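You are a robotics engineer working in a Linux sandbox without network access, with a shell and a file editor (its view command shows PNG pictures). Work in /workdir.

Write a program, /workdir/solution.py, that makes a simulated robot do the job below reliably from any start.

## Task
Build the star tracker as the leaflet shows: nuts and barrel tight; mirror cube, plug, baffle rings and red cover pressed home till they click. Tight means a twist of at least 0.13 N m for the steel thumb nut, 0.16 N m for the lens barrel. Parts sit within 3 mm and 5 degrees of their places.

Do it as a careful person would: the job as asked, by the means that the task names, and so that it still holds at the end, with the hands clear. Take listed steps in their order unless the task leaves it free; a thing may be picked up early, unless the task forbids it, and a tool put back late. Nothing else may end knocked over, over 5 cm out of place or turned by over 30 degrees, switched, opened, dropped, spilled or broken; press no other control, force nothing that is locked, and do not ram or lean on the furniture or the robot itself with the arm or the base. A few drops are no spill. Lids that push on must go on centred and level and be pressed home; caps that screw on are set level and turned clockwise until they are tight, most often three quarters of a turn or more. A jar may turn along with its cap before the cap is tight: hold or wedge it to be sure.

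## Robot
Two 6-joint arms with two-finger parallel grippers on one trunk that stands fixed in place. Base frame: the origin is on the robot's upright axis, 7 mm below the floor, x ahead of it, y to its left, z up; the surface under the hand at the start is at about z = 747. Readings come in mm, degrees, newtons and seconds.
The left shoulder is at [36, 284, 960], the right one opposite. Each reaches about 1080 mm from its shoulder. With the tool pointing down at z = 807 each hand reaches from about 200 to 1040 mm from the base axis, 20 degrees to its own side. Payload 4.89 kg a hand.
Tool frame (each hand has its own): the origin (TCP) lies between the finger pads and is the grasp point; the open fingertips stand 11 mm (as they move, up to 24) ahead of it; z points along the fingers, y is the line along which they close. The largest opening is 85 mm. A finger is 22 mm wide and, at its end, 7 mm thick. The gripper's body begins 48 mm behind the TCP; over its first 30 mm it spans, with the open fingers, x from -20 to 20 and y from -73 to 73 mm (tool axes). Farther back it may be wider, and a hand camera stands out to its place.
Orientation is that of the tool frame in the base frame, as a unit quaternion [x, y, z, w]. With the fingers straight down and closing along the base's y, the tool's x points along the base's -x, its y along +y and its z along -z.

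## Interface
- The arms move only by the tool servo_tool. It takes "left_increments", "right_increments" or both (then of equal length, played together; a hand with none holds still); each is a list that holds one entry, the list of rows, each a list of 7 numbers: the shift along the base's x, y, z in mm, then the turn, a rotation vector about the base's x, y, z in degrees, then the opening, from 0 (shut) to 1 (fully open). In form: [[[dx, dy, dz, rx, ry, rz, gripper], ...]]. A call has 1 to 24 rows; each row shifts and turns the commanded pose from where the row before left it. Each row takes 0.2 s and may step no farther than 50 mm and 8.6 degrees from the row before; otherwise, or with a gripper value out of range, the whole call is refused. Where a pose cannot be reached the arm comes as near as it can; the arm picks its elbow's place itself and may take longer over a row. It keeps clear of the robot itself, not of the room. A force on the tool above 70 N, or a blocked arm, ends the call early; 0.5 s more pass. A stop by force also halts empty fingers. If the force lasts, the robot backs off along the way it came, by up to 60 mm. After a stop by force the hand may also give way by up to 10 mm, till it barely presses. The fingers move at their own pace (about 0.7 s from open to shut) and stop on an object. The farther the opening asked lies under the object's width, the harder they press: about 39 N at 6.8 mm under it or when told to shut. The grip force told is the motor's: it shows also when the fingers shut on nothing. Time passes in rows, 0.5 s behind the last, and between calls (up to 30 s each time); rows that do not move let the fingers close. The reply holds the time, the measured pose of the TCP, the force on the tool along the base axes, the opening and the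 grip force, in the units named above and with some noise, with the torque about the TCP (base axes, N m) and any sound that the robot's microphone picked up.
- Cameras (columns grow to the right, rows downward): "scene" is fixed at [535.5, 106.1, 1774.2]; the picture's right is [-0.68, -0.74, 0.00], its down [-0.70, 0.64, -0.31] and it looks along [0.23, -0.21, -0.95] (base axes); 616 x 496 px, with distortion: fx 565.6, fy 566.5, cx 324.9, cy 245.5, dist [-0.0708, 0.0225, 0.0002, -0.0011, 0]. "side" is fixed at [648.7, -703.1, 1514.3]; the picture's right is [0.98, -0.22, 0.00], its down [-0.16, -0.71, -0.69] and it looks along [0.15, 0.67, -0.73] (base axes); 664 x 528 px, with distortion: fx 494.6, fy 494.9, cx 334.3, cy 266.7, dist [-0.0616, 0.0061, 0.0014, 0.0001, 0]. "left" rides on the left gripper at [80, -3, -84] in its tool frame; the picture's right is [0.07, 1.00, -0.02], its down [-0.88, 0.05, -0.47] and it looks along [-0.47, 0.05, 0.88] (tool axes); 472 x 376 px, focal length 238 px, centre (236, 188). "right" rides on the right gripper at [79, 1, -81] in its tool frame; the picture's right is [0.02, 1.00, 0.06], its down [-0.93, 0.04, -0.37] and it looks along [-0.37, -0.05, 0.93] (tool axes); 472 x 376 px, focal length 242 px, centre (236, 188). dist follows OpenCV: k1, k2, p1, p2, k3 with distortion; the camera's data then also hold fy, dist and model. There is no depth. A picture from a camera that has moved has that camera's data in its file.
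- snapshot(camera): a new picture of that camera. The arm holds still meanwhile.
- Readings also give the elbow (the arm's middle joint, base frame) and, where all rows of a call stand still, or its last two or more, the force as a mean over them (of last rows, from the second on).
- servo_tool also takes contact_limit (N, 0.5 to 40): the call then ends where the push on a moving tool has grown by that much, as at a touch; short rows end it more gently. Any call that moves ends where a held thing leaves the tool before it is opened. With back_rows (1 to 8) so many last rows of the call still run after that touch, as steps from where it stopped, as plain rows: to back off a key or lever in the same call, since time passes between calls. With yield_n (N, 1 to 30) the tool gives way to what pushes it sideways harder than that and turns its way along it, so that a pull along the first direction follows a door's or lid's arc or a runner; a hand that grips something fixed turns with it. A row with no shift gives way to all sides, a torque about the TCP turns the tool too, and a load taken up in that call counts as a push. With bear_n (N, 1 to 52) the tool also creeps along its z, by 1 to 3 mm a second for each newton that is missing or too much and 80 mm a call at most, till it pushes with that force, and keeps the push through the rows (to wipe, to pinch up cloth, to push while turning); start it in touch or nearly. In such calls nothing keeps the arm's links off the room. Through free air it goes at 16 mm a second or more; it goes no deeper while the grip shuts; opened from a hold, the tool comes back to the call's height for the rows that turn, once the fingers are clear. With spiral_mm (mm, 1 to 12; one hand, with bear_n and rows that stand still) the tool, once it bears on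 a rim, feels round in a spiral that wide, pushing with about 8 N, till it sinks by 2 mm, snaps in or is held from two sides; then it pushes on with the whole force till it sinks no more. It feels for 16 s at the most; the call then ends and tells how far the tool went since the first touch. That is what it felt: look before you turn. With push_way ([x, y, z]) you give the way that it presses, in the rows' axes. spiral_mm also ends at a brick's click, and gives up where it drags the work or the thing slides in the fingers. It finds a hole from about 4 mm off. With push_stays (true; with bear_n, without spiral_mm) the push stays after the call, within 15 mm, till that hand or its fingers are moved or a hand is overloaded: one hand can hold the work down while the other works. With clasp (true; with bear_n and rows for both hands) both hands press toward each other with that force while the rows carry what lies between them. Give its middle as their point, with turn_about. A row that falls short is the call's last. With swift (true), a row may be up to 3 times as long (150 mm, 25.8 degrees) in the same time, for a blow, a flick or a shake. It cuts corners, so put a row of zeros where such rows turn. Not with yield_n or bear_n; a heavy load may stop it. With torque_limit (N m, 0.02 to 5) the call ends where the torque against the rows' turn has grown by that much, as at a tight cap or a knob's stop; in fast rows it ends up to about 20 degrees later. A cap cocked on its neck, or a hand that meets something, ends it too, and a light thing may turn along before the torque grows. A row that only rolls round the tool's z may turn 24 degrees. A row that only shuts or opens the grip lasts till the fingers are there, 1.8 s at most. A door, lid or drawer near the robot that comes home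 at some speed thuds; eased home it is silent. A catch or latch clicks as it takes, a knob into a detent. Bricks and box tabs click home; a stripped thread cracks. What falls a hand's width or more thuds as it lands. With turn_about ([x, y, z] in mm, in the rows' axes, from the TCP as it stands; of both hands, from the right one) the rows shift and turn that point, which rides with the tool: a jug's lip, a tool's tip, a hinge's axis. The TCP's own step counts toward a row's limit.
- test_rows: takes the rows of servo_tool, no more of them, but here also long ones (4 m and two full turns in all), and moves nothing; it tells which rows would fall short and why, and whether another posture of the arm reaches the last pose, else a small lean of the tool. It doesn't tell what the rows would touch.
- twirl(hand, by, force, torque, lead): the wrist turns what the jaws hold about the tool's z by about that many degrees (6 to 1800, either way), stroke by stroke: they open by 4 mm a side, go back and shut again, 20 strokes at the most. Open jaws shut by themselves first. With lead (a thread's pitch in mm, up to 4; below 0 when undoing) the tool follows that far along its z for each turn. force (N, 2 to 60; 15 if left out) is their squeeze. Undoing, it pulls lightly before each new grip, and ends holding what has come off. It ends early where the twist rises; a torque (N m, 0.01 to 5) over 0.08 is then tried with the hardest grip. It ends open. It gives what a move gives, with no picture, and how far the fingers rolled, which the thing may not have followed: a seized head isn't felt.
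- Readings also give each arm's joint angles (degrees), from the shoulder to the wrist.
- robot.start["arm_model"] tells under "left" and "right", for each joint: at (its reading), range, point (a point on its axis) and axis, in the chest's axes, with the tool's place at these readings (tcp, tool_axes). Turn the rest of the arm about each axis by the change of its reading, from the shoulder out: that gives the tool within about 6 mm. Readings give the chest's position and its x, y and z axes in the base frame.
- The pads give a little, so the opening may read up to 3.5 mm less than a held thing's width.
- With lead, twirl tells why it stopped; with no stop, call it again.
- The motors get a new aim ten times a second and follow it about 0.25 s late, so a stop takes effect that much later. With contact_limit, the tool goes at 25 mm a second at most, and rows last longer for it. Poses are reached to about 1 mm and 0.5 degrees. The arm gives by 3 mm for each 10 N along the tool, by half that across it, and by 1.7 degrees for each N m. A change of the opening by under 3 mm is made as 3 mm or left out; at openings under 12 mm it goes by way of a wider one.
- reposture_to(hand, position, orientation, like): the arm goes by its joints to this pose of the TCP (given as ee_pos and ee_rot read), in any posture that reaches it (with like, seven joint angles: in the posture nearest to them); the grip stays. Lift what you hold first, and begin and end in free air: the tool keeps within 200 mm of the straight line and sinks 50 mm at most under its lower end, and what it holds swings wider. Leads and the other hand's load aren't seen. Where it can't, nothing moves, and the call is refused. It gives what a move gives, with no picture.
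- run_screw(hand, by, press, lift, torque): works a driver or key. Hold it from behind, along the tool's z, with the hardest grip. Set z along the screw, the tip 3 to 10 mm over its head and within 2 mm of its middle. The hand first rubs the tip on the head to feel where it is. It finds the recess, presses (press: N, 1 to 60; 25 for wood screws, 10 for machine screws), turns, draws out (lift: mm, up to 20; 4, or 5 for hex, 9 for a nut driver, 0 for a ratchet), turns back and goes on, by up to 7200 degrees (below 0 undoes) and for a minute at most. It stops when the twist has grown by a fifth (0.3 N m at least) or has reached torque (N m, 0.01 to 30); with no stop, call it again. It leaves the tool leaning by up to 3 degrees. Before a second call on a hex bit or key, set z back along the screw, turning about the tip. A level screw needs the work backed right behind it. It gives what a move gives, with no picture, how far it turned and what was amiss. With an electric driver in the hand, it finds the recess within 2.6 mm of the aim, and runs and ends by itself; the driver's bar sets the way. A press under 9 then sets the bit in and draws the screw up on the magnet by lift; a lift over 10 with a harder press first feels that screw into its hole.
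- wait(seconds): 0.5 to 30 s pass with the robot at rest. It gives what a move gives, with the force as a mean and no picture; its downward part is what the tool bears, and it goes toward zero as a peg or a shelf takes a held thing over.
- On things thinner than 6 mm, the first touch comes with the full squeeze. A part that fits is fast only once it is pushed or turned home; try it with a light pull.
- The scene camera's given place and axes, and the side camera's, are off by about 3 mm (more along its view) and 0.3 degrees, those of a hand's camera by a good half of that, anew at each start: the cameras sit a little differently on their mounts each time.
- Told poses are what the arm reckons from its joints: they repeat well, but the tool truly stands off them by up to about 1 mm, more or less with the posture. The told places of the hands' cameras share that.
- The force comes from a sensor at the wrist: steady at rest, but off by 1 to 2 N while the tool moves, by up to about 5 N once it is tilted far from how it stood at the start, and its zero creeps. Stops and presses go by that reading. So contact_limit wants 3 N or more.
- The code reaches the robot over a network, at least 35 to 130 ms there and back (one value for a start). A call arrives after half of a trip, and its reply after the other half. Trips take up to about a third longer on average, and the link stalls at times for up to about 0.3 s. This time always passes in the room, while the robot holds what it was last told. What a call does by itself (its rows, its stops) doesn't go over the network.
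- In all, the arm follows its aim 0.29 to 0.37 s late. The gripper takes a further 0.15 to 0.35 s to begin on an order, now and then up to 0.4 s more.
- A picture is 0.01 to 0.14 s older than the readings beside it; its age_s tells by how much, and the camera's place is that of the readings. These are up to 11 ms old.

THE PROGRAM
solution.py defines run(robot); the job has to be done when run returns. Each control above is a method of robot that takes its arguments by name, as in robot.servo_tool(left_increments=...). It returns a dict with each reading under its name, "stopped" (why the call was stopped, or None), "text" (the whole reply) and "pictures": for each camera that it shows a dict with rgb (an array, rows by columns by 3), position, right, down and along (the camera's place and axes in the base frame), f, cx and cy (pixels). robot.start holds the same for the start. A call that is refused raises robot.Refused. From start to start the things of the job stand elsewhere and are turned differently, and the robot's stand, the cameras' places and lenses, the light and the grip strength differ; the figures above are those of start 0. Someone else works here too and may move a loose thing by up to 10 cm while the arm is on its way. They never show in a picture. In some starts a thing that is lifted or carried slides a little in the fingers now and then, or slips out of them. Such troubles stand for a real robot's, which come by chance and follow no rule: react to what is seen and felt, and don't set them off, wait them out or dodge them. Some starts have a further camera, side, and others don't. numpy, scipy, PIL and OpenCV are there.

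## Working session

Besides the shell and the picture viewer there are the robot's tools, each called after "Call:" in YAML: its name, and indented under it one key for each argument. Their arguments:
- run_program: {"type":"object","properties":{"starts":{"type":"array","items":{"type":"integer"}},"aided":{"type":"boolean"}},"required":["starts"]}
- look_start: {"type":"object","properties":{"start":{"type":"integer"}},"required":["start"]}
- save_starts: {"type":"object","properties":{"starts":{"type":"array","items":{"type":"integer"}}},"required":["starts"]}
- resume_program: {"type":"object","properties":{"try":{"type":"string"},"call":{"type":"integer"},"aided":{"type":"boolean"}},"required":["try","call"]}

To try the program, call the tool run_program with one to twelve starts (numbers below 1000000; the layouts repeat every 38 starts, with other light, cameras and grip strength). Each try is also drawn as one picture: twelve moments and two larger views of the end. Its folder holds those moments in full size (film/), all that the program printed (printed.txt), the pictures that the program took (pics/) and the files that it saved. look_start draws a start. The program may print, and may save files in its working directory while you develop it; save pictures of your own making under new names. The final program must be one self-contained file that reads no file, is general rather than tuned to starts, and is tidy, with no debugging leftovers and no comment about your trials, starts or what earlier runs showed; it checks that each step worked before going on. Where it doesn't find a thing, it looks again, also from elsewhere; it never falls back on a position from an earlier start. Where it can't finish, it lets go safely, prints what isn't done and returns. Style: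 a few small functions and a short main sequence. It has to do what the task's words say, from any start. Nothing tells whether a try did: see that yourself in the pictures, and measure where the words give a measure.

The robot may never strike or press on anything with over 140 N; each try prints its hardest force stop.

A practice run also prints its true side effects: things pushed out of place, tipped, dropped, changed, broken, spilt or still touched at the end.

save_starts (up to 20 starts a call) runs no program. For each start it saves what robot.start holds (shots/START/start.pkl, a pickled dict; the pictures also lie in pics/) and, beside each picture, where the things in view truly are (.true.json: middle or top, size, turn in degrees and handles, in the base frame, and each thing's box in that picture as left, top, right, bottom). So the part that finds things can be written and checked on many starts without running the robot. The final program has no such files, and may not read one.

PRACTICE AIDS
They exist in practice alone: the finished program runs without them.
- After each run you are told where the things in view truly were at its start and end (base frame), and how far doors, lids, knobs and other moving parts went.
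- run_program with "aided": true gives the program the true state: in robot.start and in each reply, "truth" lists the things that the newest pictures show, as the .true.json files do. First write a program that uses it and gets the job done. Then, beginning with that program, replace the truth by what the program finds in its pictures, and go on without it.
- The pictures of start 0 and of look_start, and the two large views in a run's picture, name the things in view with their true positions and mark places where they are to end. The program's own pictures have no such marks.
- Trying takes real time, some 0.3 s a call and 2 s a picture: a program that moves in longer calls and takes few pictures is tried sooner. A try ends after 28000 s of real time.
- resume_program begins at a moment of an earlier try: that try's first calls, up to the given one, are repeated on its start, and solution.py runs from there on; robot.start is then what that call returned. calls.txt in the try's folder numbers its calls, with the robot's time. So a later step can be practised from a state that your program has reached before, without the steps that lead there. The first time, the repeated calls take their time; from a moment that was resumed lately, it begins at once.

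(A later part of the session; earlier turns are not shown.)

```bash
cd /workdir && cat src/c_vision.py
```

```text
# ---------------------------------------------------------------- seeing

class View:
    """A picture, its camera, and the bodies that stand in its way."""

    def __init__(self, picture, trim=None, screens=()):
        self.picture, self.screens = picture, list(screens)
        self.trim = np.zeros(6) if trim is None else trim
        self.told_axes = np.array([picture[k] for k in ("right", "down", "along")], float)
        self.image = cv2.GaussianBlur(np.asarray(picture["rgb"], np.float32), (0, 0), 0.6)

    axes = property(lambda self: Rot.from_rotvec(-self.trim[3:]).as_matrix() @ self.told_axes)
    eye = property(lambda self: self.picture["position"] + self.trim[:3] @ self.told_axes)

    def project(self, points):
        cam = self.picture
        q = (points - self.eye) @ self.axes.T
        x, y = (q[..., i] / np.maximum(q[..., 2], 1.0) for i in (0, 1))
        if cam.get("dist") is not None:
            k1, k2, p1, p2, k3 = cam["dist"]
            r = np.minimum(x * x + y * y, 1.5)
            gain = 1 + r * (k1 + r * (k2 + r * k3))
            x, y = (x * gain + 2 * p1 * x * y + p2 * (r + 2 * x * x),
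                    y * gain + 2 * p2 * x * y + p1 * (r + 2 * y * y))
        return np.stack([cam["f"] * x + cam["cx"], cam.get("fy", cam["f"]) * y + cam["cy"]], axis=-1) - 0.5

    def sample(self, pixels, image=None):
        pixels = pixels.astype(np.float32)
        return cv2.remap(self.image if image is None else image, pixels[..., 0], pixels[..., 1],
                         cv2.INTER_CUBIC, borderMode=cv2.BORDER_REPLICATE)

    def frames(self, pixels, margin=4):
        return np.all((pixels > margin) & (pixels < np.array(self.image.shape[1::-1]) - margin), axis=-1)

    def sees(self, points):
        seen = self.frames(self.project(points))
        for body in self.screens:
            seen &= ~body.hides(points, self.eye)
        return seen


def match_edges(body, view, span, gap=1.5):
    """For the body's visible edge points: place, pixels moved per mm, miss in pixels, contrast."""
    points, ways = body.shape.edges(body.local(view.eye), gap)
    points, ways = body.at(points), body.rot.apply(ways)
    seen = view.sees(points)
    points, ways = points[seen], ways[seen]
    if not len(points):
        return points, points, np.zeros(0), np.zeros(0)
    pixels = view.project(points)
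    slope = np.stack([view.project(points + 0.1 * e) - pixels for e in np.eye(3)], axis=-1) / 0.1
    along = np.einsum("nij,nj->ni", slope, ways)
    along /= np.linalg.norm(along, axis=1, keepdims=True) + 1e-9
    normal = along[:, ::-1] * [1, -1]
    steps = np.arange(-span - 1.0, span + 1.01, 0.5)
    line = pixels[:, None] + steps[:, None] * normal[:, None]
    colours = np.mean([view.sample(line + k * along[:, None]) for k in (-1.2, 0, 1.2)], axis=0)
    contrast = np.linalg.norm(colours[:, 2:] - colours[:, :-2], axis=-1)
    before, here, after = contrast[:, :-2], contrast[:, 1:-1], contrast[:, 2:]
    merit = np.where((here >= before) & (here >= after), here, 0) * np.exp(-(steps[2:-2] / span) ** 2)
    best = np.arange(len(points)), merit.argmax(axis=1)
    shift = 0.25 * (after - before)[best] / np.maximum((2 * here - before - after)[best], 1e-6)
    miss = steps[2:-2][best[1]] + np.clip(shift, -0.25, 0.25)
    return points, np.einsum("ni,nij->nj", normal, slope), miss, np.where(merit[best] > 0, here[best], 0)


def edge_weight(miss, contrast, span):
    return contrast ** 2 / (contrast ** 2 + 12.0 ** 2) / (1 + (miss / (0.25 * span)) ** 2)


def fit(body, views, shift=(3, 3, 0), tilt=(0, 0, 5), axes=np.eye(3), scale=0.0, trim=(0,) * 6,
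        spans=(4, 3, 2, 2, 1.5, 1.5)):
    """Moves the body onto its edges in the views; gives the share of its edges that are there.

    shift (mm) and tilt (degrees) along the rows of `axes`, scale, and the camera's trim
    (in the same axes as the trim itself) say how uncertain each value is.
    """
    doubt = np.r_[shift, np.radians(tilt), scale, trim]
    total = np.zeros(13)
    for span in spans:
        rows, misses, contrasts = [], [], []
        for view in views:
            points, pull, miss, contrast = match_edges(body, view, span)
            arm = points - body.pos
            rows.append(np.c_[pull @ axes.T, np.cross(arm, pull) @ axes.T, (arm * pull).sum(axis=1) / body.scale,
                              -pull @ view.axes.T, -np.cross(points - view.eye, pull) @ view.axes.T])
            misses.append(miss)
            contrasts.append(contrast)
        rows, miss, contrast = np.vstack(rows) * doubt, np.concatenate(misses), np.concatenate(contrasts)
        if len(miss) < 8:
            return 0.0
        weighted = rows.T * edge_weight(miss, contrast, span)
        step = np.linalg.solve(weighted @ rows + np.eye(13), weighted @ miss - total)
        total += step
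        step *= doubt
        body.pos = body.pos + step[:3] @ axes
        body.rot = Rot.from_rotvec(step[3:6] @ axes) * body.rot
        body.scale += step[6]
        views[0].trim += step[7:]
    return float(np.mean((np.abs(miss) < 0.8) & (contrast > 6)))


def best_offer(offers):
    return max(offers, key=lambda offer: offer[0], default=(0.0, None))


def best_fit(body, view, offsets=AROUND, **options):
    """Fits from several first guesses, as edges that run side by side can mislead: (support, body)."""
    guesses = [Body(body.shape, body.at(offset), body.rot, body.scale) for offset in offsets]
    return best_offer((fit(guess, [view], **options), guess) for guess in guesses)


HUES = {"red": (0, 25, 0.45), "gold": (44, 22, 0.25), "green": (138, 40, 0.25), "blue": (221, 20, 0.55),
        "purple": (268, 24, 0.35)}


def ramp(value, low, high):
    return np.clip((value - low) / (high - low), 0, 1)


def likeness(image, colour):
    """For each pixel, how well it passes for the colour (0 to 1)."""
    hue, saturation, value = cv2.split(cv2.cvtColor(np.clip(image, 1, 255) / 255, cv2.COLOR_RGB2HSV))
    saturation *= value / (value + 0.03)
    if colour in HUES:
        middle, spread, vivid = HUES[colour]
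        return np.exp(-(wrap(hue - middle) / spread) ** 4) * ramp(saturation, 0.6 * vivid, 1.2 * vivid)
    shade = {"steel": ramp(value, 0.2, 0.6), "black": ramp(value, 0.6, 0.15)}.get(colour, 1.0)
    return ramp(saturation, 0.5, 0.25) * shade


def edge_field(image):
    """Edge directions, as cosine and sine of the doubled angle; they fade where contrast is low."""
    dx, dy = (cv2.Sobel(image, cv2.CV_32F, *order, scale=1 / 8) for order in ((0, 1), (1, 0)))
    xx, yy, xy = (dx * dx).sum(axis=2), (dy * dy).sum(axis=2), (dx * dy).sum(axis=2)
    return (yy - xx) / (xx + yy + 30), -2 * xy / (xx + yy + 30)


def level_grid(centre, half, cell, z):
    steps = np.arange(-int(half / cell), int(half / cell) + 1) * cell
    return np.stack(np.meshgrid(centre[0] + steps, centre[1] + steps, [z], indexing="ij"), axis=-1)[:, :, 0]


def correlate(field, kernel):
    return cv2.filter2D(field.astype(np.float32), -1, kernel.astype(np.float32), borderType=cv2.BORDER_CONSTANT)


def peaks(field, apart, count):
    found = np.argwhere((field == ndimage.maximum_filter(field, int(apart))) & (field > 0.03))
    return [tuple(p) for p in found[np.argsort(-field[tuple(found.T)])[:count]]]


def face_kernels(face, covers, pose, cell):
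    """Templates of a top face seen from above: two for its outline, one for its colour."""
    grid = level_grid((0, 0), pose.scale * face.radius + 6, cell, 0)
    points, ways = face.rim(cell / 2)
    spots = tuple((np.round(pose.at(points)[:, :2] / cell).astype(int) + len(grid) // 2).T)
    x, y, _ = pose.rot.apply(ways).T
    kernels = np.zeros((3, *grid.shape[:2]))
    np.add.at(kernels[0], spots, (x * x - y * y) / len(x))
    np.add.at(kernels[1], spots, 2 * x * y / len(x))
    local = pose.local(grid.reshape(-1, 3)).reshape(grid.shape)
    gap = face.gap_to(local)
    inside = np.all([gap < 0] + [other.gap_to(local) > 0 for other in covers], axis=0)
    around = (gap > 2) & (gap < 6)
    kernels[2] = inside / max(1, inside.sum()) - (face.colour != "mirror") * 0.6 * around / around.sum()
    return kernels


def score_maps(shape, view, grid, scale, cell, blend=False):
    """Yields each yaw with the shape's score all over the grid; blended, one score for all yaws."""
    faces, layers = shape.faces, []
    for face in faces:
        pixels = view.project(grid + scale * face.high * UP)
        image = view.sample(pixels)
        layers.append(np.array([*edge_field(image), likeness(image, face.colour)]) * view.frames(pixels, 1))
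    yaws = np.arange(0, shape.period or 1, max(4.0, np.degrees(1.5 * cell / shape.radius)))
    templates = [[face_kernels(face, faces[i + 1:], Body(shape, np.zeros(3), turn(yaw), scale), cell)
                  for i, face in enumerate(faces)] for yaw in yaws[::1 + blend]]
    if blend:
        templates = [[np.mean(kernels, axis=0) for kernels in zip(*templates)]]
    for yaw, template in zip(yaws, templates):
        terms = []
        for face, layer, kernels in zip(faces, layers, template):
            terms.append(correlate(layer[0], kernels[0]) + correlate(layer[1], kernels[1]) + 0.2 * blend)
            if face.colour != "any":
                terms.append(correlate(layer[2], kernels[2]))
        yield yaw, np.prod(np.clip(terms, 0.02, 1), axis=0) ** (1 / len(terms))


def search(shape, view, centres, slack, floor, scale, cell, count=1):
    """The likeliest places, within `slack` of the centres, of a shape standing on `floor`: (score, body)."""
    half = shape.radius + slack + 6
    grid = np.vstack([level_grid(centre, half, cell, floor) for centre in centres])
    best, best_yaw = 0, 0
    for yaw, score in score_maps(shape, view, grid, scale, cell):
        best, best_yaw = np.maximum(best, score), np.where(score > best, yaw, best_yaw)
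    best = best * np.tile(np.abs(level_grid((0, 0), half, cell, 0)).max(axis=-1) <= slack, (len(centres), 1))
    return [(float(best[p]), Body(shape, grid[p], turn(best_yaw[p]), scale)) for p in peaks(best, 24 / cell, count)]


def attitudes(shape):
    """The ways in which a shape may come to lie: any for a round one, else leaning by up to 40 degrees."""
    leans = [Rot.from_rotvec(np.arccos(z) * heading(137.5 * i)) for i, z in enumerate(np.linspace(1, -1, 140))
             if z > 0.75 or not shape.period]
    return [lean * turn(yaw) for lean in leans for yaw in np.arange(0, shape.period or 1, min(20, 600 / shape.radius))]


def edge_bins(image):
    """For each pixel and each of eight directions, how clearly an edge nearby runs that way."""
    cos, sin = edge_field(image)
    bins = np.dstack([np.maximum(0, cos * np.cos(a) + sin * np.sin(a)) ** 2 for a in np.arange(8) * np.pi / 4])
    bins = cv2.GaussianBlur(cv2.dilate(bins, np.ones((5, 5))), (0, 0), 1.5)
    return bins - 0.5 * bins.mean(axis=-1, keepdims=True)


def rough_scores(body, shifts, view, bins, colours):
    """How well the body's edges and colour suit a view after each of the shifts."""
    def cells(points):
        pixels = view.project(points + shifts[:, None]).round().astype(int)
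        return tuple(np.clip(pixels[..., 1 - i], 0, colours.shape[i] - 1) for i in (0, 1))

    points, ways = body.shape.edges(body.local(view.eye), 3)
    chosen = np.linspace(0, len(points) - 1, 32).astype(int)
    points, ways = body.at(points[chosen]), body.rot.apply(ways[chosen])
    across, down = (view.project(points + ways) - view.project(points)).T
    edges = bins[(*cells(points), (np.arctan2(across, down) * 8 / np.pi).round().astype(int) % 8)].mean(axis=1)
    foot, top = np.split(body.at(body.shape.solids[0].skin()), 2)
    wall = 0.45 * (foot + top)[::len(top) // 6] + 0.1 * body.middle
    return edges * (0.3 + colours[cells(wall)].mean(axis=1)) * view.frames(view.project(body.middle + shifts))


def search_tumbled(shape, views, spots, scale):
    """The likeliest poses of a shape that lies in any attitude, its lowest point level with one of the spots."""
    fields = [(view, edge_bins(view.image), likeness(view.image, shape.solids[0].plan.colour)) for view in views]
    centre, offers = spots.mean(axis=0), []
    for rot in attitudes(shape):
        body = Body(shape, centre, rot, scale)
        body.pos += centre - np.r_[body.middle[:2], body.skin[:, 2].min()]
        scores = sum(rough_scores(body, spots - centre, *field) for field in fields)
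        offers.append((scores.max(), body.carried(spots[scores.argmax()] - centre, turn(0))))
    return [body for _, body in sorted(offers, key=lambda offer: -offer[0])[:40]]


def large_patches(mask, share):
    """The patches of a mask that have at least this share of the largest one's area."""
    labels, _ = ndimage.label(mask)
    areas = np.bincount(labels.ravel())
    areas[0] = 0
    return (areas >= max(1, share * areas.max()))[labels]


def hull_of(mask):
    filled = np.zeros(mask.shape, np.uint8)
    if mask.any():
        cv2.fillConvexPoly(filled, cv2.convexHull(np.argwhere(mask)[:, ::-1]), 1)
    return filled > 0


class TableMap:
    """The table from above, as a fixed camera shows it."""
    CELL = 1.8

    def __init__(self, view, height):
        self.view, self.grid = view, level_grid((840, 0), 900, self.CELL, height)[260:-260]
        pixels = view.project(self.grid)
        image = np.clip(view.sample(pixels), 0, 255) * view.frames(pixels, 1)[..., None]
        red, green, blue = cv2.split(np.log(cv2.GaussianBlur(image, (0, 0), 1.0) + 1))
        tint = np.dstack([red - green, 1.6 * (blue - green)])
        mat = np.median(tint[(red < green - 0.2) & (blue < green + 0.15)], axis=0)
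        alike = (np.linalg.norm(tint - mat, axis=-1) < 0.45 * np.linalg.norm(mat)) & (tint[..., 1] < mat[1] + 0.3)
        self.bare = large_patches(ndimage.binary_opening(alike, iterations=2), 0.05)
        self.top = hull_of(self.bare)
        pale = self.top & ~self.bare & (np.abs(blue - red) < 0.5) & (red > np.median(green[self.bare]) - 0.2)
        self.leaflet = hull_of(large_patches(ndimage.binary_opening(ndimage.binary_closing(pale, iterations=3),
                                                                    iterations=8), 1.0))
        self.to_edge, self.to_leaflet = self.distance_to(~self.top), self.distance_to(self.leaflet)

    def distance_to(self, mask):
        return cv2.distanceTransform((~mask).astype(np.uint8), cv2.DIST_L2, 5) * self.CELL

    def read(self, field, points):
        index = np.round((np.asarray(points)[..., :2] - self.grid[0, 0, :2]) / self.CELL).astype(int)
        return field[tuple(np.moveaxis(np.clip(index, 0, np.array(field.shape) - 1), -1, 0))]

    def trays(self, housing):
        beside = housing.gaps(self.grid.reshape(-1, 3))[0].min(axis=0).reshape(self.bare.shape)
        covered = self.top & ~self.bare & ~self.leaflet & (beside > 10)
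        labels, count = ndimage.label(ndimage.binary_opening(ndimage.binary_fill_holes(covered), iterations=10))
        boxes = [cv2.minAreaRect(self.grid[labels == i + 1][:, :2].astype(np.float32)) for i in range(count)]
        return [Body(tray_shape(np.array(sides) - 1), [*middle, housing.pos[2]], turn(yaw))
                for middle, sides, yaw in boxes if min(sides) > 140]

    def find(self, shape, floor, scale, count=6):
        """The likeliest places of a shape on the table: (score, body)."""
        grid = self.grid * [1, 1, 0] + floor * UP
        _, rough = next(score_maps(shape, self.view, grid, scale, self.CELL, blend=True))
        spots = peaks(rough * (self.distance_to(self.top) < 15) * ~self.leaflet, 24 / self.CELL, count if shape.radius > 40 else 3 * count)
        return search(shape, self.view, [grid[p] for p in spots], 6 + shape.radius / 6, floor, scale,
                      1.2 + shape.radius / 80, count) if spots else []
```

```bash
cd /workdir && cat src/d_bench.py
```

```text
# ---------------------------------------------------------------- the hands and the bench

class Hand(Arm):
    """An arm with its camera and what it holds."""

    def __init__(self, robot, name):
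        super().__init__(robot, name)
        self.rest = np.array([450, np.sign(self.shoulder[1]) * 550, 1000.0])
        self.trim = np.zeros(6)
        self.part = self.load = self.squeezed = None

    held = property(lambda self: self.load.carried(self.pos, self.rot))
    resting = property(lambda self: np.linalg.norm(self.pos - self.rest) < 30)

    def view(self):
        picture = self.robot.snapshot(camera=self.name)["pictures"][self.name]
        return View(picture, self.trim, [Body(gripper_shape(self.width), self.pos, self.rot)])

    def points(self):
        """The undersides of the gripper and its load, in the tool's frame."""
        if self.part is None:
            return np.vstack([gripper_points(self.width), gripper_points(self.opening)])
        return np.vstack([gripper_points(self.width), self.load.skin])

    def pose_for(self, pos, rot):
        """The tool's pose that gives the load this pose."""
        rot = rot * self.load.rot.inv()
        return pos - rot.apply(self.load.pos), rot

    def has_load(self):
        return self.part is not None and abs(self.width - self.squeezed) < 3


def overlap(a, b):
    """Whether two bodies claim the same room."""
    return max(-one.gaps(other.at(other.shape.solids[0].plan.rim(4)[0] * share))[0].min()
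               for one, other in ((a, b), (b, a)) for share in (0.3, 1)) > 5


class Bench:
    """What is known of the table and of the things on it."""

    def __init__(self, robot):
        self.robot, self.hands = robot, [Hand(robot, "left"), Hand(robot, "right")]
        self.table, self.scale, self.scene_trim = ROUGH_TABLE, ROUGH_SCALE, np.zeros(6)
        self.map, self.trays, self.bodies = None, [], {}
        self.clues, self.decoys, self.snags = {}, [], []
        self.seated = self.fitter = None

    housing = property(lambda self: self.bodies[HOUSING.name])

    def floor(self, pos):
        inside = any(Solid.gap_to(tray.shape.solids[0], tray.local(pos)) < 0 for tray in self.trays)
        return self.table + TRAY_FLOOR * inside

    def obstacles(self, near, but=None):
        return self.trays + [body.block() for name, body in self.bodies.items()
                             if name != but and level_distance(body.pos, near) < body.shape.radius + 170]

    def clearance(self, points, but=None):
        """The least distance from the points to anything on the table."""
        lean = 0.5 * np.maximum(0, points[:, 2] - self.table)
        gaps = [np.maximum(beside, 3 * above).min()
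                for beside, above in (body.gaps(points) for body in self.obstacles(points[0], but))]
        return min(gaps + [(self.map.read(self.map.to_leaflet, points) + lean).min() - 5])

    def headroom(self, points):
        """How far the points may sink before they are level with something near them."""
        heights = [above[beside < 16] for beside, above in (body.gaps(points) for body in self.obstacles(points[0]))]
        return np.concatenate(heights + [points[:, 2] - self.table - TRAY_FLOOR]).min()

    def travel(self, hand, pos, rot):
        """Moves a hand to a pose over whatever stands on the way; a load is carried low."""
        way = [(hand.pos, hand.rot)] + hand.poses_between((hand.pos, hand.rot), (pos, rot), 30)
        points, margin = hand.points(), 25 if hand.part is None else 12
        need = ndimage.maximum_filter1d([p[2] + margin - self.headroom(p + r.apply(points)) for p, r in way], 3)
        need = np.minimum(np.maximum.accumulate(need), np.maximum.accumulate(need[::-1])[::-1])
        need = np.maximum(need, min(hand.pos[2], pos[2]))
        cruise = self.table + CRUISE * (hand.part is None and len(way) > 3)
        slope = 20.0 * np.arange(len(way))
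        wish = np.maximum(cruise, np.maximum(hand.pos[2] - slope, pos[2] - slope[::-1]))
        way = [(next((high for high in (np.r_[p[:2], z] for z in np.arange(most, least, -10)) if hand.reaches(high, r, 4)),
                     np.r_[p[:2], least]), r) for (p, r), least, most in zip(way, need, wish)]
        hand.follow(way[:1] + way + way[-1:] + [(pos, rot)])

    def park(self, but=None):
        for hand in self.hands:
            if hand is not but and not hand.resting:
                self.travel(hand, hand.rest, tool(0))

    def photograph(self, camera="scene"):
        self.park()
        picture = self.robot.snapshot(camera=camera)["pictures"][camera]
        return TableMap(View(picture, self.scene_trim if camera == "scene" else None), self.table + 8)

    def look_round(self, hand, spot, heights):
        """Views of a spot from four sides, from as near to those heights over it as the hand gets."""
        self.park(but=hand)
        hand.opening, views = FULL_OPENING, []
        bearing = hand.posture(spot, DOWN)[1]
        for swing, height in zip((120, 40, -40, -120), heights):
            pos, rot = spot + height * UP, tool(bearing + swing)
            for _ in range(60):
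                pos[2] += max(0, 25 - self.headroom(pos + rot.apply(hand.points())))
                pos -= 10 * heading(bearing) * (not hand.reaches(pos, rot))
            self.travel(hand, pos, rot)
            views.append(hand.view())
        return views

    def likely_places(self, table_map, parts):
        """As many free places as there are parts that look most like one of them; trays come first."""
        offers, places = [], []
        for part in parts:
            floor = self.table + TRAY_FLOOR * (part is not HOUSING)
            for score, body in table_map.find(part.shape, floor, self.scale, 12):
                if not any(name == part.name and level_distance(pos, body.pos) < 10 for name, pos in self.decoys):
                    offers.append((score if self.floor(body.pos) == floor else 0.7 * score, body))
        for score, body in sorted(offers, key=lambda offer: -offer[0]):
            if score > 0.15 and not any(overlap(body, other) for other in [*self.bodies.values(), *places]):
                places.append(body)
        return [np.r_[body.pos[:2], self.floor(body.pos)] for body in places[:len(parts)]]

    def survey(self, table_map, parts):
        """Finds the parts on a map of the table."""
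        for family in FAMILIES:
            wanted = [part for part in family if part in parts and part.name not in self.bodies]
            offers = [[best_offer(search(part.shape, table_map.view, [pos], 5, pos[2], self.scale, 1.0))
                       for part in wanted] for pos in self.likely_places(table_map, wanted)]
            scores = np.reshape([score for row in offers for score, _ in row], (len(offers), len(wanted)))
            for i, j in zip(*linear_sum_assignment(scores, maximize=True)):
                if scores[i, j]:
                    self.bodies[wanted[j].name] = offers[i][j][1]

    def spot(self, shape, view, near, slack):
        """Looks for a shape in a close view: (score, body)."""
        offers = search(shape, view, [near], slack, near[2], self.scale, 0.6 + shape.radius / 100, 2)
        fits = [(score, *best_fit(body, view)) for score, body in offers]
        return best_offer((np.sqrt(score * support), body) for score, support, body in fits)

    def inspect(self, view, part):
        """Measures a part and what lies round it from close by."""
        near = self.bodies[part.name].pos
        for tray in self.trays:
            if level_distance(tray.pos, near) < 250:
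                fit(tray, [view], (4, 4, 0), (0, 0, 1), spans=(10, 7, 4, 3))
        for name, body in list(self.bodies.items()):
            if name not in (part.name, HOUSING.name) and level_distance(body.pos, near) < body.shape.radius + 55:
                score, found = self.spot(body.shape, view, body.pos, 10)
                if score > SURE:
                    self.bodies[name] = found
        family = [other for family in FAMILIES if part in family for other in family
                  if other is part or other.name in self.bodies and other.shape is not part.shape]
        (score, found), best = max(((self.spot(other.shape, view, near, 15), other) for other in family),
                                   key=lambda offer: offer[0][0])
        if score < SURE:
            self.lose(part, near)
            raise Trouble(f"the {part.name} is not where it seemed to be")
        other = self.bodies[best.name]
        self.bodies[part.name] = Body(part.shape, other.pos, other.rot, self.scale)
        self.bodies[best.name] = found
        if best is not part:
            raise Trouble(f"the {best.name} was taken for the {part.name}")

    def lose(self, part, near):
        """Forgets where a part lies, but for a place to look for it."""
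        self.bodies.pop(part.name, None)
        self.clues[part.name] = np.r_[near[:2], self.table]

    def resting_spots(self, part, near):
        """Where the underside of a part may have come to rest: on the ground, on another thing or in its seat."""
        ground = level_grid(near, 112, 4, self.table).reshape(-1, 3)
        spots = np.vstack([ground + height * UP for height in np.arange(2, 180, 6)])
        borne, free = spots[:, 2] < self.table + 3, True
        for body in self.obstacles(near):
            beside, above = body.gaps(spots)
            borne |= ((beside < 0.7 * part.shape.radius) & (np.abs(above + 4.5) < 7.5)).any(axis=0)
            free &= ((beside > 0) | (above > -12)).all(axis=0)
        return np.vstack([spots[borne & free], self.housing.at(part.seat)])

    def examine(self, part, near):
        """Looks from four sides for a part that may lie in any attitude; tells whether it is there."""
        def measured(body):
            support = fit(body, views, (4, 4, 4), (12, 12, 12), spans=(8, *WIDE_SPANS))
            lowest = min(body.skin, key=lambda point: point[2])
            new = all(np.linalg.norm(body.middle - other.middle) > 7 for other in self.bodies.values())
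            return new * support - 0.04 * max(0, self.floor(lowest) - lowest[2] - 1.5), body

        hand = min(self.hands, key=lambda hand: level_distance(hand.shoulder, near) + 80 * hand.resting)
        views = self.look_round(hand, near, [95] * 4)
        support, body = best_offer(map(measured, search_tumbled(part.shape, views, self.resting_spots(part, near), self.scale)))
        if support < 0.58:
            return False
        floor = self.floor(body.pos)
        if body.lean < 5 and abs(body.pos[2] - floor) < 2.5:
            body = Body(part.shape, np.r_[body.pos[:2], floor], turn(body.yaw), self.scale)
        self.bodies[part.name] = body
        return True

    def places_to_look(self, part):
        """Where a part was last, then where the fixed cameras see something like it."""
        if part.name in self.clues:
            yield self.clues[part.name]
        for camera in ("scene", "side"):
            if camera in self.robot.start["pictures"]:
                for place in self.likely_places(self.photograph(camera), [part]):
                    yield np.r_[place[:2], self.table]
                    self.decoys.append((part.name, place))

    def find(self, part):
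        if part.name not in self.bodies and not any(self.examine(part, near) for near in self.places_to_look(part)):
            raise Trouble(f"the {part.name} cannot be seen")
```

```bash
cd /workdir && cat src/e_handling.py
```

```text
# ---------------------------------------------------------------- picking up and setting down

Grasp = namedtuple("Grasp", "cost hand pos rot width opening ready")
HOVER = 42.0
SIDEWAYS, BACKWARDS = -60, -145  # pitches, in its own frame, for a part that lies on its side or on its head
PITCHES = (0, -12, 12, -22, 22, -32, 32, -42, SIDEWAYS, BACKWARDS)


def grip_pose(body, grip, yaw, pitch):
    """The tool's pose for a grip; a pitched finger takes the part with its lower corner."""
    rot, angle = body.rot * tool(yaw - body.yaw, pitch), np.radians(pitch)
    contact = body.at([grip.x, 0, grip.tip + 5 * abs(np.sin(angle))])
    pad = np.array([0, 0, -2] if pitch == SIDEWAYS else [6 * np.sign(np.sin(2 * angle)), 0, 0])
    return contact - rot.apply(pad + tip_lead(grip.width * body.scale) * UP), rot


def fitters(bench, part):
    """The hands that can fit a part."""
    if part is HOUSING:
        return bench.hands
    over = bench.housing.at(part.seat) + (part.entry + part.grips[0].tip + 50) * UP
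    return bench.hands[:1] if part is PLUG else [hand for hand in bench.hands if hand.reaches(over, DOWN, 4)]


def plan_grasp(bench, part):
    """The best way to take a part; `ready` tells whether it can be fitted from that grasp."""
    body, grasps = bench.bodies[part.name], []
    for pitch, hand, grip in product(PITCHES, bench.hands, part.grips):
        ready = pitch == 0 and body.upright and grip is part.grips[0] and hand in fitters(bench, part)
        base = 12 * (not ready) + abs(pitch) / 10 + max(0, pitch) / 10 + 2 * (grip is not part.grips[0]) + 2 * hand.resting
        if any(grasp.cost < base for grasp in grasps):
            continue
        for yaw in bool(grip.period) * body.yaw + grip.yaw + np.arange(0, 360, grip.period or 15):
            (pos, rot), width = grip_pose(body, grip, yaw, pitch), grip.width * body.scale
            lean, lowest = slant(rot.apply(-UP)), (pos + rot.apply(gripper_points(width)))[:, 2].min()
            if lean > 45 or lowest < bench.floor(body.middle) or not hand.reaches(pos, rot) \
                    or not hand.reaches(pos + HOVER * UP, rot, 4):
                continue
            spare, _, roll = hand.posture(pos, rot)
            effort = (abs(roll) / 150 + (rot * hand.rot.inv()).magnitude() / 3 + max(0, 25 - spare) / 10
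                      + lean / 10 + 30 * abs(rot.apply([0, 1, 0])[2]))
            snags = sum(level_distance(p, pos) < 12 and abs(r.apply([0, 1, 0]) @ rot.apply([0, 1, 0])) > 0.9
                        for p, r in bench.snags)
            for slack in (12, 6):
                room = bench.clearance(pos + rot.apply(gripper_points(width + slack, width)), part.name)
                cost = base + effort + 15 * snags + (12 - slack) / 3 + max(0, 5 - room) + 8 * max(0, 1.5 - room)
                grasps.append(Grasp(cost, hand, pos, rot, width, width + slack, ready))
    if not grasps:
        bench.decoys.append((part.name, bench.bodies.pop(part.name).pos))
        raise Trouble(f"the {part.name} is out of reach")
    return min(grasps, key=lambda grasp: grasp.cost)


def approach(bench, part):
    """Brings a hand over a part and measures it from there."""
    bench.find(part)
    grasp = plan_grasp(bench, part)
    for _ in range(3):
        hand = grasp.hand
        bench.park(but=hand)
        hand.opening = min(FULL_OPENING, grasp.width + 45)
        bench.travel(hand, grasp.pos + HOVER * UP, grasp.rot)
        if not bench.bodies[part.name].upright:
            return grasp
        bench.inspect(hand.view(), part)
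        grasp = plan_grasp(bench, part)
        if grasp.hand is hand and (grasp.rot * hand.rot.inv()).magnitude() < 0.6:
            return grasp
    raise Trouble(f"no steady view of the {part.name}")


def seize(bench, part, body, grasp, tolerance=3.0):
    """Lowers the fingers round a part and grips it."""
    hand = grasp.hand
    over = body.skin[:, 2].max() + 6 + tip_lead(0) - grasp.pos[2]
    hand.opening = grasp.opening
    bench.lose(part, body.pos)
    hand.move(grasp.pos + min(HOVER, over + 12) * UP, grasp.rot, 15)
    hand.move(grasp.pos + min(HOVER, over) * UP, grasp.rot, 15)
    hand.touch(grasp.pos - hand.pos, 5, 4)
    if hand.pos[2] > grasp.pos[2] + 2:
        bench.snags.append((grasp.pos, grasp.rot))
        raise Trouble(f"the fingers met something beside the {part.name}")
    hand.jaws(0)
    if abs(hand.width - grasp.width) > tolerance:
        raise Trouble(f"the fingers missed the {part.name}")
    if grasp.ready and not part.shape.period:
        body.rot = turn(hand.yaw)
    hand.part, hand.load, hand.squeezed = part, body.relative_to(hand.pos, hand.rot), hand.width
    if grasp.ready:
        hand.load.pos[1], hand.load.rot = 0, DOWN.inv() * turn(90 * round((180 - hand.load.yaw) / 90))
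    return hand


def lift(hand):
    hand.move(hand.pos + 20 * UP, step=8)
    if not hand.has_load():
        raise Trouble(f"the {hand.part.name} slipped out")


def landing_pose(hand, spot, yaw):
    """The tool's pose with its load on a spot: upright, or on its side if it is held by the wrong end."""
    pos, rot = hand.pose_for(spot, turn(yaw))
    if slant(rot.apply(-UP)) < 75:
        return pos, rot
    load = hand.load.carried(spot, tool(yaw, SIDEWAYS))
    return 2 * spot - np.r_[load.middle[:2], load.skin[:, 2].min()], tool(yaw, SIDEWAYS)


def set_down(bench, hand, spot, yaw):
    part, (pos, rot) = hand.part, landing_pose(hand, spot, yaw)
    bench.travel(hand, pos + 14 * UP, rot)
    hand.touch(-20 * UP)
    if not hand.has_load():
        raise Trouble(f"the {part.name} slipped out")
    bench.bodies[part.name], hand.part = Body(hand.load.shape, spot, turn(yaw), bench.scale), None
    if hand.held.lean > 30:
        bench.lose(part, spot)
    hand.jaws(hand.width + 12)
    hand.move(hand.pos + 30 * UP, step=15)


def free_spots(bench):
    """Places on the table or on a tray's floor, each with its distance from the nearest thing."""
    spots = bench.map.grid[::6, ::6].reshape(-1, 3)
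    spots = spots[(bench.map.read(bench.map.to_edge, spots) > 50) & (bench.map.read(bench.map.to_leaflet, spots) > 90)]
    gaps = [body.gaps(spots)[0].min(axis=0) for body in bench.trays + list(bench.bodies.values())]
    return spots, np.min(gaps + [bench.map.read(bench.map.to_edge, spots)], axis=0)


def put_aside(bench, hand):
    """Sets the load down where an upright hand can take it to its seat."""
    part, takers = hand.part, fitters(bench, hand.part) or [hand]
    spots, room = free_spots(bench)
    need = max(hand.load.shape.radius + 8, part.grips[0].width / 2 + 24)
    order = np.argsort(level_distance(spots, hand.pos) + 20 * np.maximum(0, need + 6 - room))
    yaws = sorted(range(0, 360, 30), key=lambda yaw: (landing_pose(hand, hand.pos, yaw)[1] * hand.rot.inv()).magnitude())
    for spot, yaw in product(spots[order], yaws):
        spot = np.r_[spot[:2], bench.floor(spot)]
        again = grip_pose(Body(None, spot, turn(yaw), bench.scale), part.grips[0], yaw * (part is PLUG), 0)
        pos, rot = landing_pose(hand, spot, yaw)
        if any(taker.reaches(again[0] + HOVER * UP, again[1], 30) and abs(taker.posture(*again)[2]) < 140 for taker in takers) \
                and hand.reaches(pos, rot, 20) and hand.reaches(pos + HOVER * UP, rot, 20) \
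                and bench.clearance(pos + rot.apply(gripper_points(hand.width + 14))) > 4:
            return set_down(bench, hand, spot, yaw)
    raise Trouble(f"no room to set the {part.name} down")


def fetch(bench, part):
    """Takes a part in the grasp that it is fitted from; gives the hand."""
    for _ in range(4):
        grasp = approach(bench, part)
        hand = seize(bench, part, bench.bodies[part.name], grasp)
        lift(hand)
        if grasp.ready:
            return hand
        put_aside(bench, hand)
    raise Trouble(f"no upright grasp on the {part.name}")


# ---------------------------------------------------------------- setting up

def backing_pose(housing, gap):
    """Where the right hand's fingertips back the wall opposite the plug."""
    rot = tool(housing.yaw - 90, 25)
    return housing.at([PLUG.seat[0], 28 + gap, 25]) - rot.apply([-11, 0, tip_lead(24)]), rot


def place_merit(bench, body):
    """How well a pose suits the housing: clear all round, and if possible in reach of both hands."""
    outline = body.at(1.03 * body.shape.solids[0].rim(10)[0])
    edge = bench.map.read(bench.map.to_edge, outline).min()
    gap, backing = min(edge, bench.clearance(outline)), backing_pose(body, 8)
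    if gap < 2 or not bench.hands[1].reaches(backing[0] + HOVER * UP, backing[1], 25):
        return -np.inf
    plugging = body.at([PLUG.seat[0], -70, 42]), tool(body.yaw + 90)
    room = min(bench.clearance(pos + rot.apply(gripper_points(40))) for pos, rot in (backing, plugging))
    reach = min(hand.posture(body.pos + height * UP, DOWN)[0] for hand, height in zip(bench.hands, (170, 235)))
    return (min(gap, 20) + 0.15 * min(edge, 70) + 0.4 * min(reach, 70) + 30 * (reach > 10) + 2 * min(room, 8)
            - 0.1 * abs(wrap(body.yaw - 180)))


def work_place(bench):
    """The best pose for the housing with its socket towards the left hand."""
    spots, room = free_spots(bench)
    spots = [np.r_[spot[:2], bench.table] for spot in spots[room > 46]
             if all(level_distance(spot, hand.shoulder) < 1060 for hand in bench.hands)]
    spots = [spot for spot in spots if bench.floor(spot) == bench.table and bench.hands[0].reaches(spot + 170 * UP, DOWN, 10)
             and any(hand.reaches(spot + 235 * UP, DOWN, 10) for hand in bench.hands)]
    places = [Body(HOUSING.shape, spot, turn(yaw), bench.scale) for spot, yaw in product(spots, range(135, 226, 15))]
    merit, place = best_offer((place_merit(bench, place), place) for place in places)
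    if place is None or merit == -np.inf:
        raise Trouble("no place for the housing that both hands reach")
    return place


def take_housing(bench):
    """Finds and grips the housing; its width gives the parts' scale, and so the table's height."""
    bench.bodies.clear()
    bench.map = bench.photograph()
    bench.survey(bench.map, [HOUSING])
    if HOUSING.name not in bench.bodies:
        raise Trouble("the housing cannot be seen")
    bench.trays = bench.map.trays(bench.housing)
    grasp = plan_grasp(bench, HOUSING)
    grasp.hand.opening = FULL_OPENING
    bench.travel(grasp.hand, grasp.pos + 1.3 * HOVER * UP, grasp.rot)
    view = grasp.hand.view()
    score, body = best_offer(bench.spot(HOUSING.shape, view, bench.housing.pos + rise * UP, 35)
                             for rise in range(-24, 25, 8))
    if body is not None:
        score, body = best_fit(body, view, np.outer((-6, -3, 0, 3, 6), UP), shift=(3, 3, 5), spans=WIDE_SPANS)
    if score < 0.6:
        raise Trouble("the housing is not where it seemed to be")
    bench.bodies[HOUSING.name] = body
    grasp = plan_grasp(bench, HOUSING)
    bench.park(but=grasp.hand)
    bench.travel(grasp.hand, grasp.pos + HOVER * UP, grasp.rot)
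    hand = seize(bench, HOUSING, body, grasp._replace(opening=74), tolerance=7)
    bench.scale = hand.width / HOUSING.grips[0].width
    body = Body(body.shape, view.eye + (body.pos - view.eye) * bench.scale / body.scale, body.rot, bench.scale)
    bench.table, hand.load = body.pos[2], body.relative_to(hand.pos, hand.rot)
    return hand


def map_parts(bench, housing):
    """Corrects the scene camera by the housing's measured place, then finds the trays and the parts."""
    view = bench.map.view
    _, seen = best_offer(search(housing.shape, view, [housing.pos], 30, bench.table, bench.scale, 1.5))
    if seen is None or best_fit(seen, view)[0] < SURE:
        raise Trouble("the housing has been moved")
    bench.scene_trim[:3] += view.told_axes @ (housing.pos - seen.pos)
    bench.map = TableMap(view, bench.table + 8)
    bench.bodies[HOUSING.name], bench.trays = housing, bench.map.trays(housing)
    bench.survey(bench.map, STEPS)
    del bench.bodies[HOUSING.name]


def check_housing(bench, view):
    """Measures the housing anew; tells whether the view shows it clearly."""
    def measured(guess):
        return best_fit(guess, view, np.vstack([AROUND, 2.2 * AROUND[1:]]), spans=WIDE_SPANS)

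    support, seen = measured(bench.housing)
    if support < 0.65:
        guesses = search(seen.shape, view, [bench.housing.pos], 110, bench.table, bench.scale, 1.6, 3)
        support, seen = best_offer([(support, seen)] + [measured(guess) for _, guess in guesses])
    if support > 0.55:
        bench.bodies[HOUSING.name] = seen
    return support > 0.55


def feel_height(bench, hand):
    """Touches the housing's top to learn the table's height."""
    top = bench.housing.at([0, 0, 40]) + tip_lead(40) * UP
    hand.opening = 39 * bench.scale
    bench.travel(hand, top + 10 * UP, tool(bench.housing.yaw + 180))
    if not hand.touch(-20 * UP, step=2):
        raise Trouble("the housing is not under the fingers")
    rise = hand.pos[2] - top[2]
    bench.table += rise
    for body in bench.trays + list(bench.bodies.values()):
        body.pos[2] += rise


def calibrate(bench, hand):
    """Looks at the housing from all round to learn how the hand's camera sits."""
    views = bench.look_round(hand, bench.housing.pos, (105, 150, 105, 130))
    if fit(bench.housing, views, trim=(1.7, 1.7, 2.5, 0.003, 0.003, 0.003), spans=(12, 10, 8, 6, 5, 4, 3, 2, 2, 1.5)) < 0.65:
        hand.trim[:] = 0
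        raise Trouble("the views of the housing disagree")


def set_up(bench):
    """Finds all parts, stands the housing where both hands can work, and calibrates."""
    hand = take_housing(bench)
    map_parts(bench, hand.held)
    place = work_place(bench)
    lift(hand)
    set_down(bench, hand, place.pos, place.yaw)
    hand.move(hand.pos + 20 * UP)
    if not check_housing(bench, hand.view()):
        raise Trouble("the housing is not where it was set down")
    feel_height(bench, hand)
    for hand in sorted(bench.hands, key=lambda hand: hand.name == "left"):
        calibrate(bench, hand)
```

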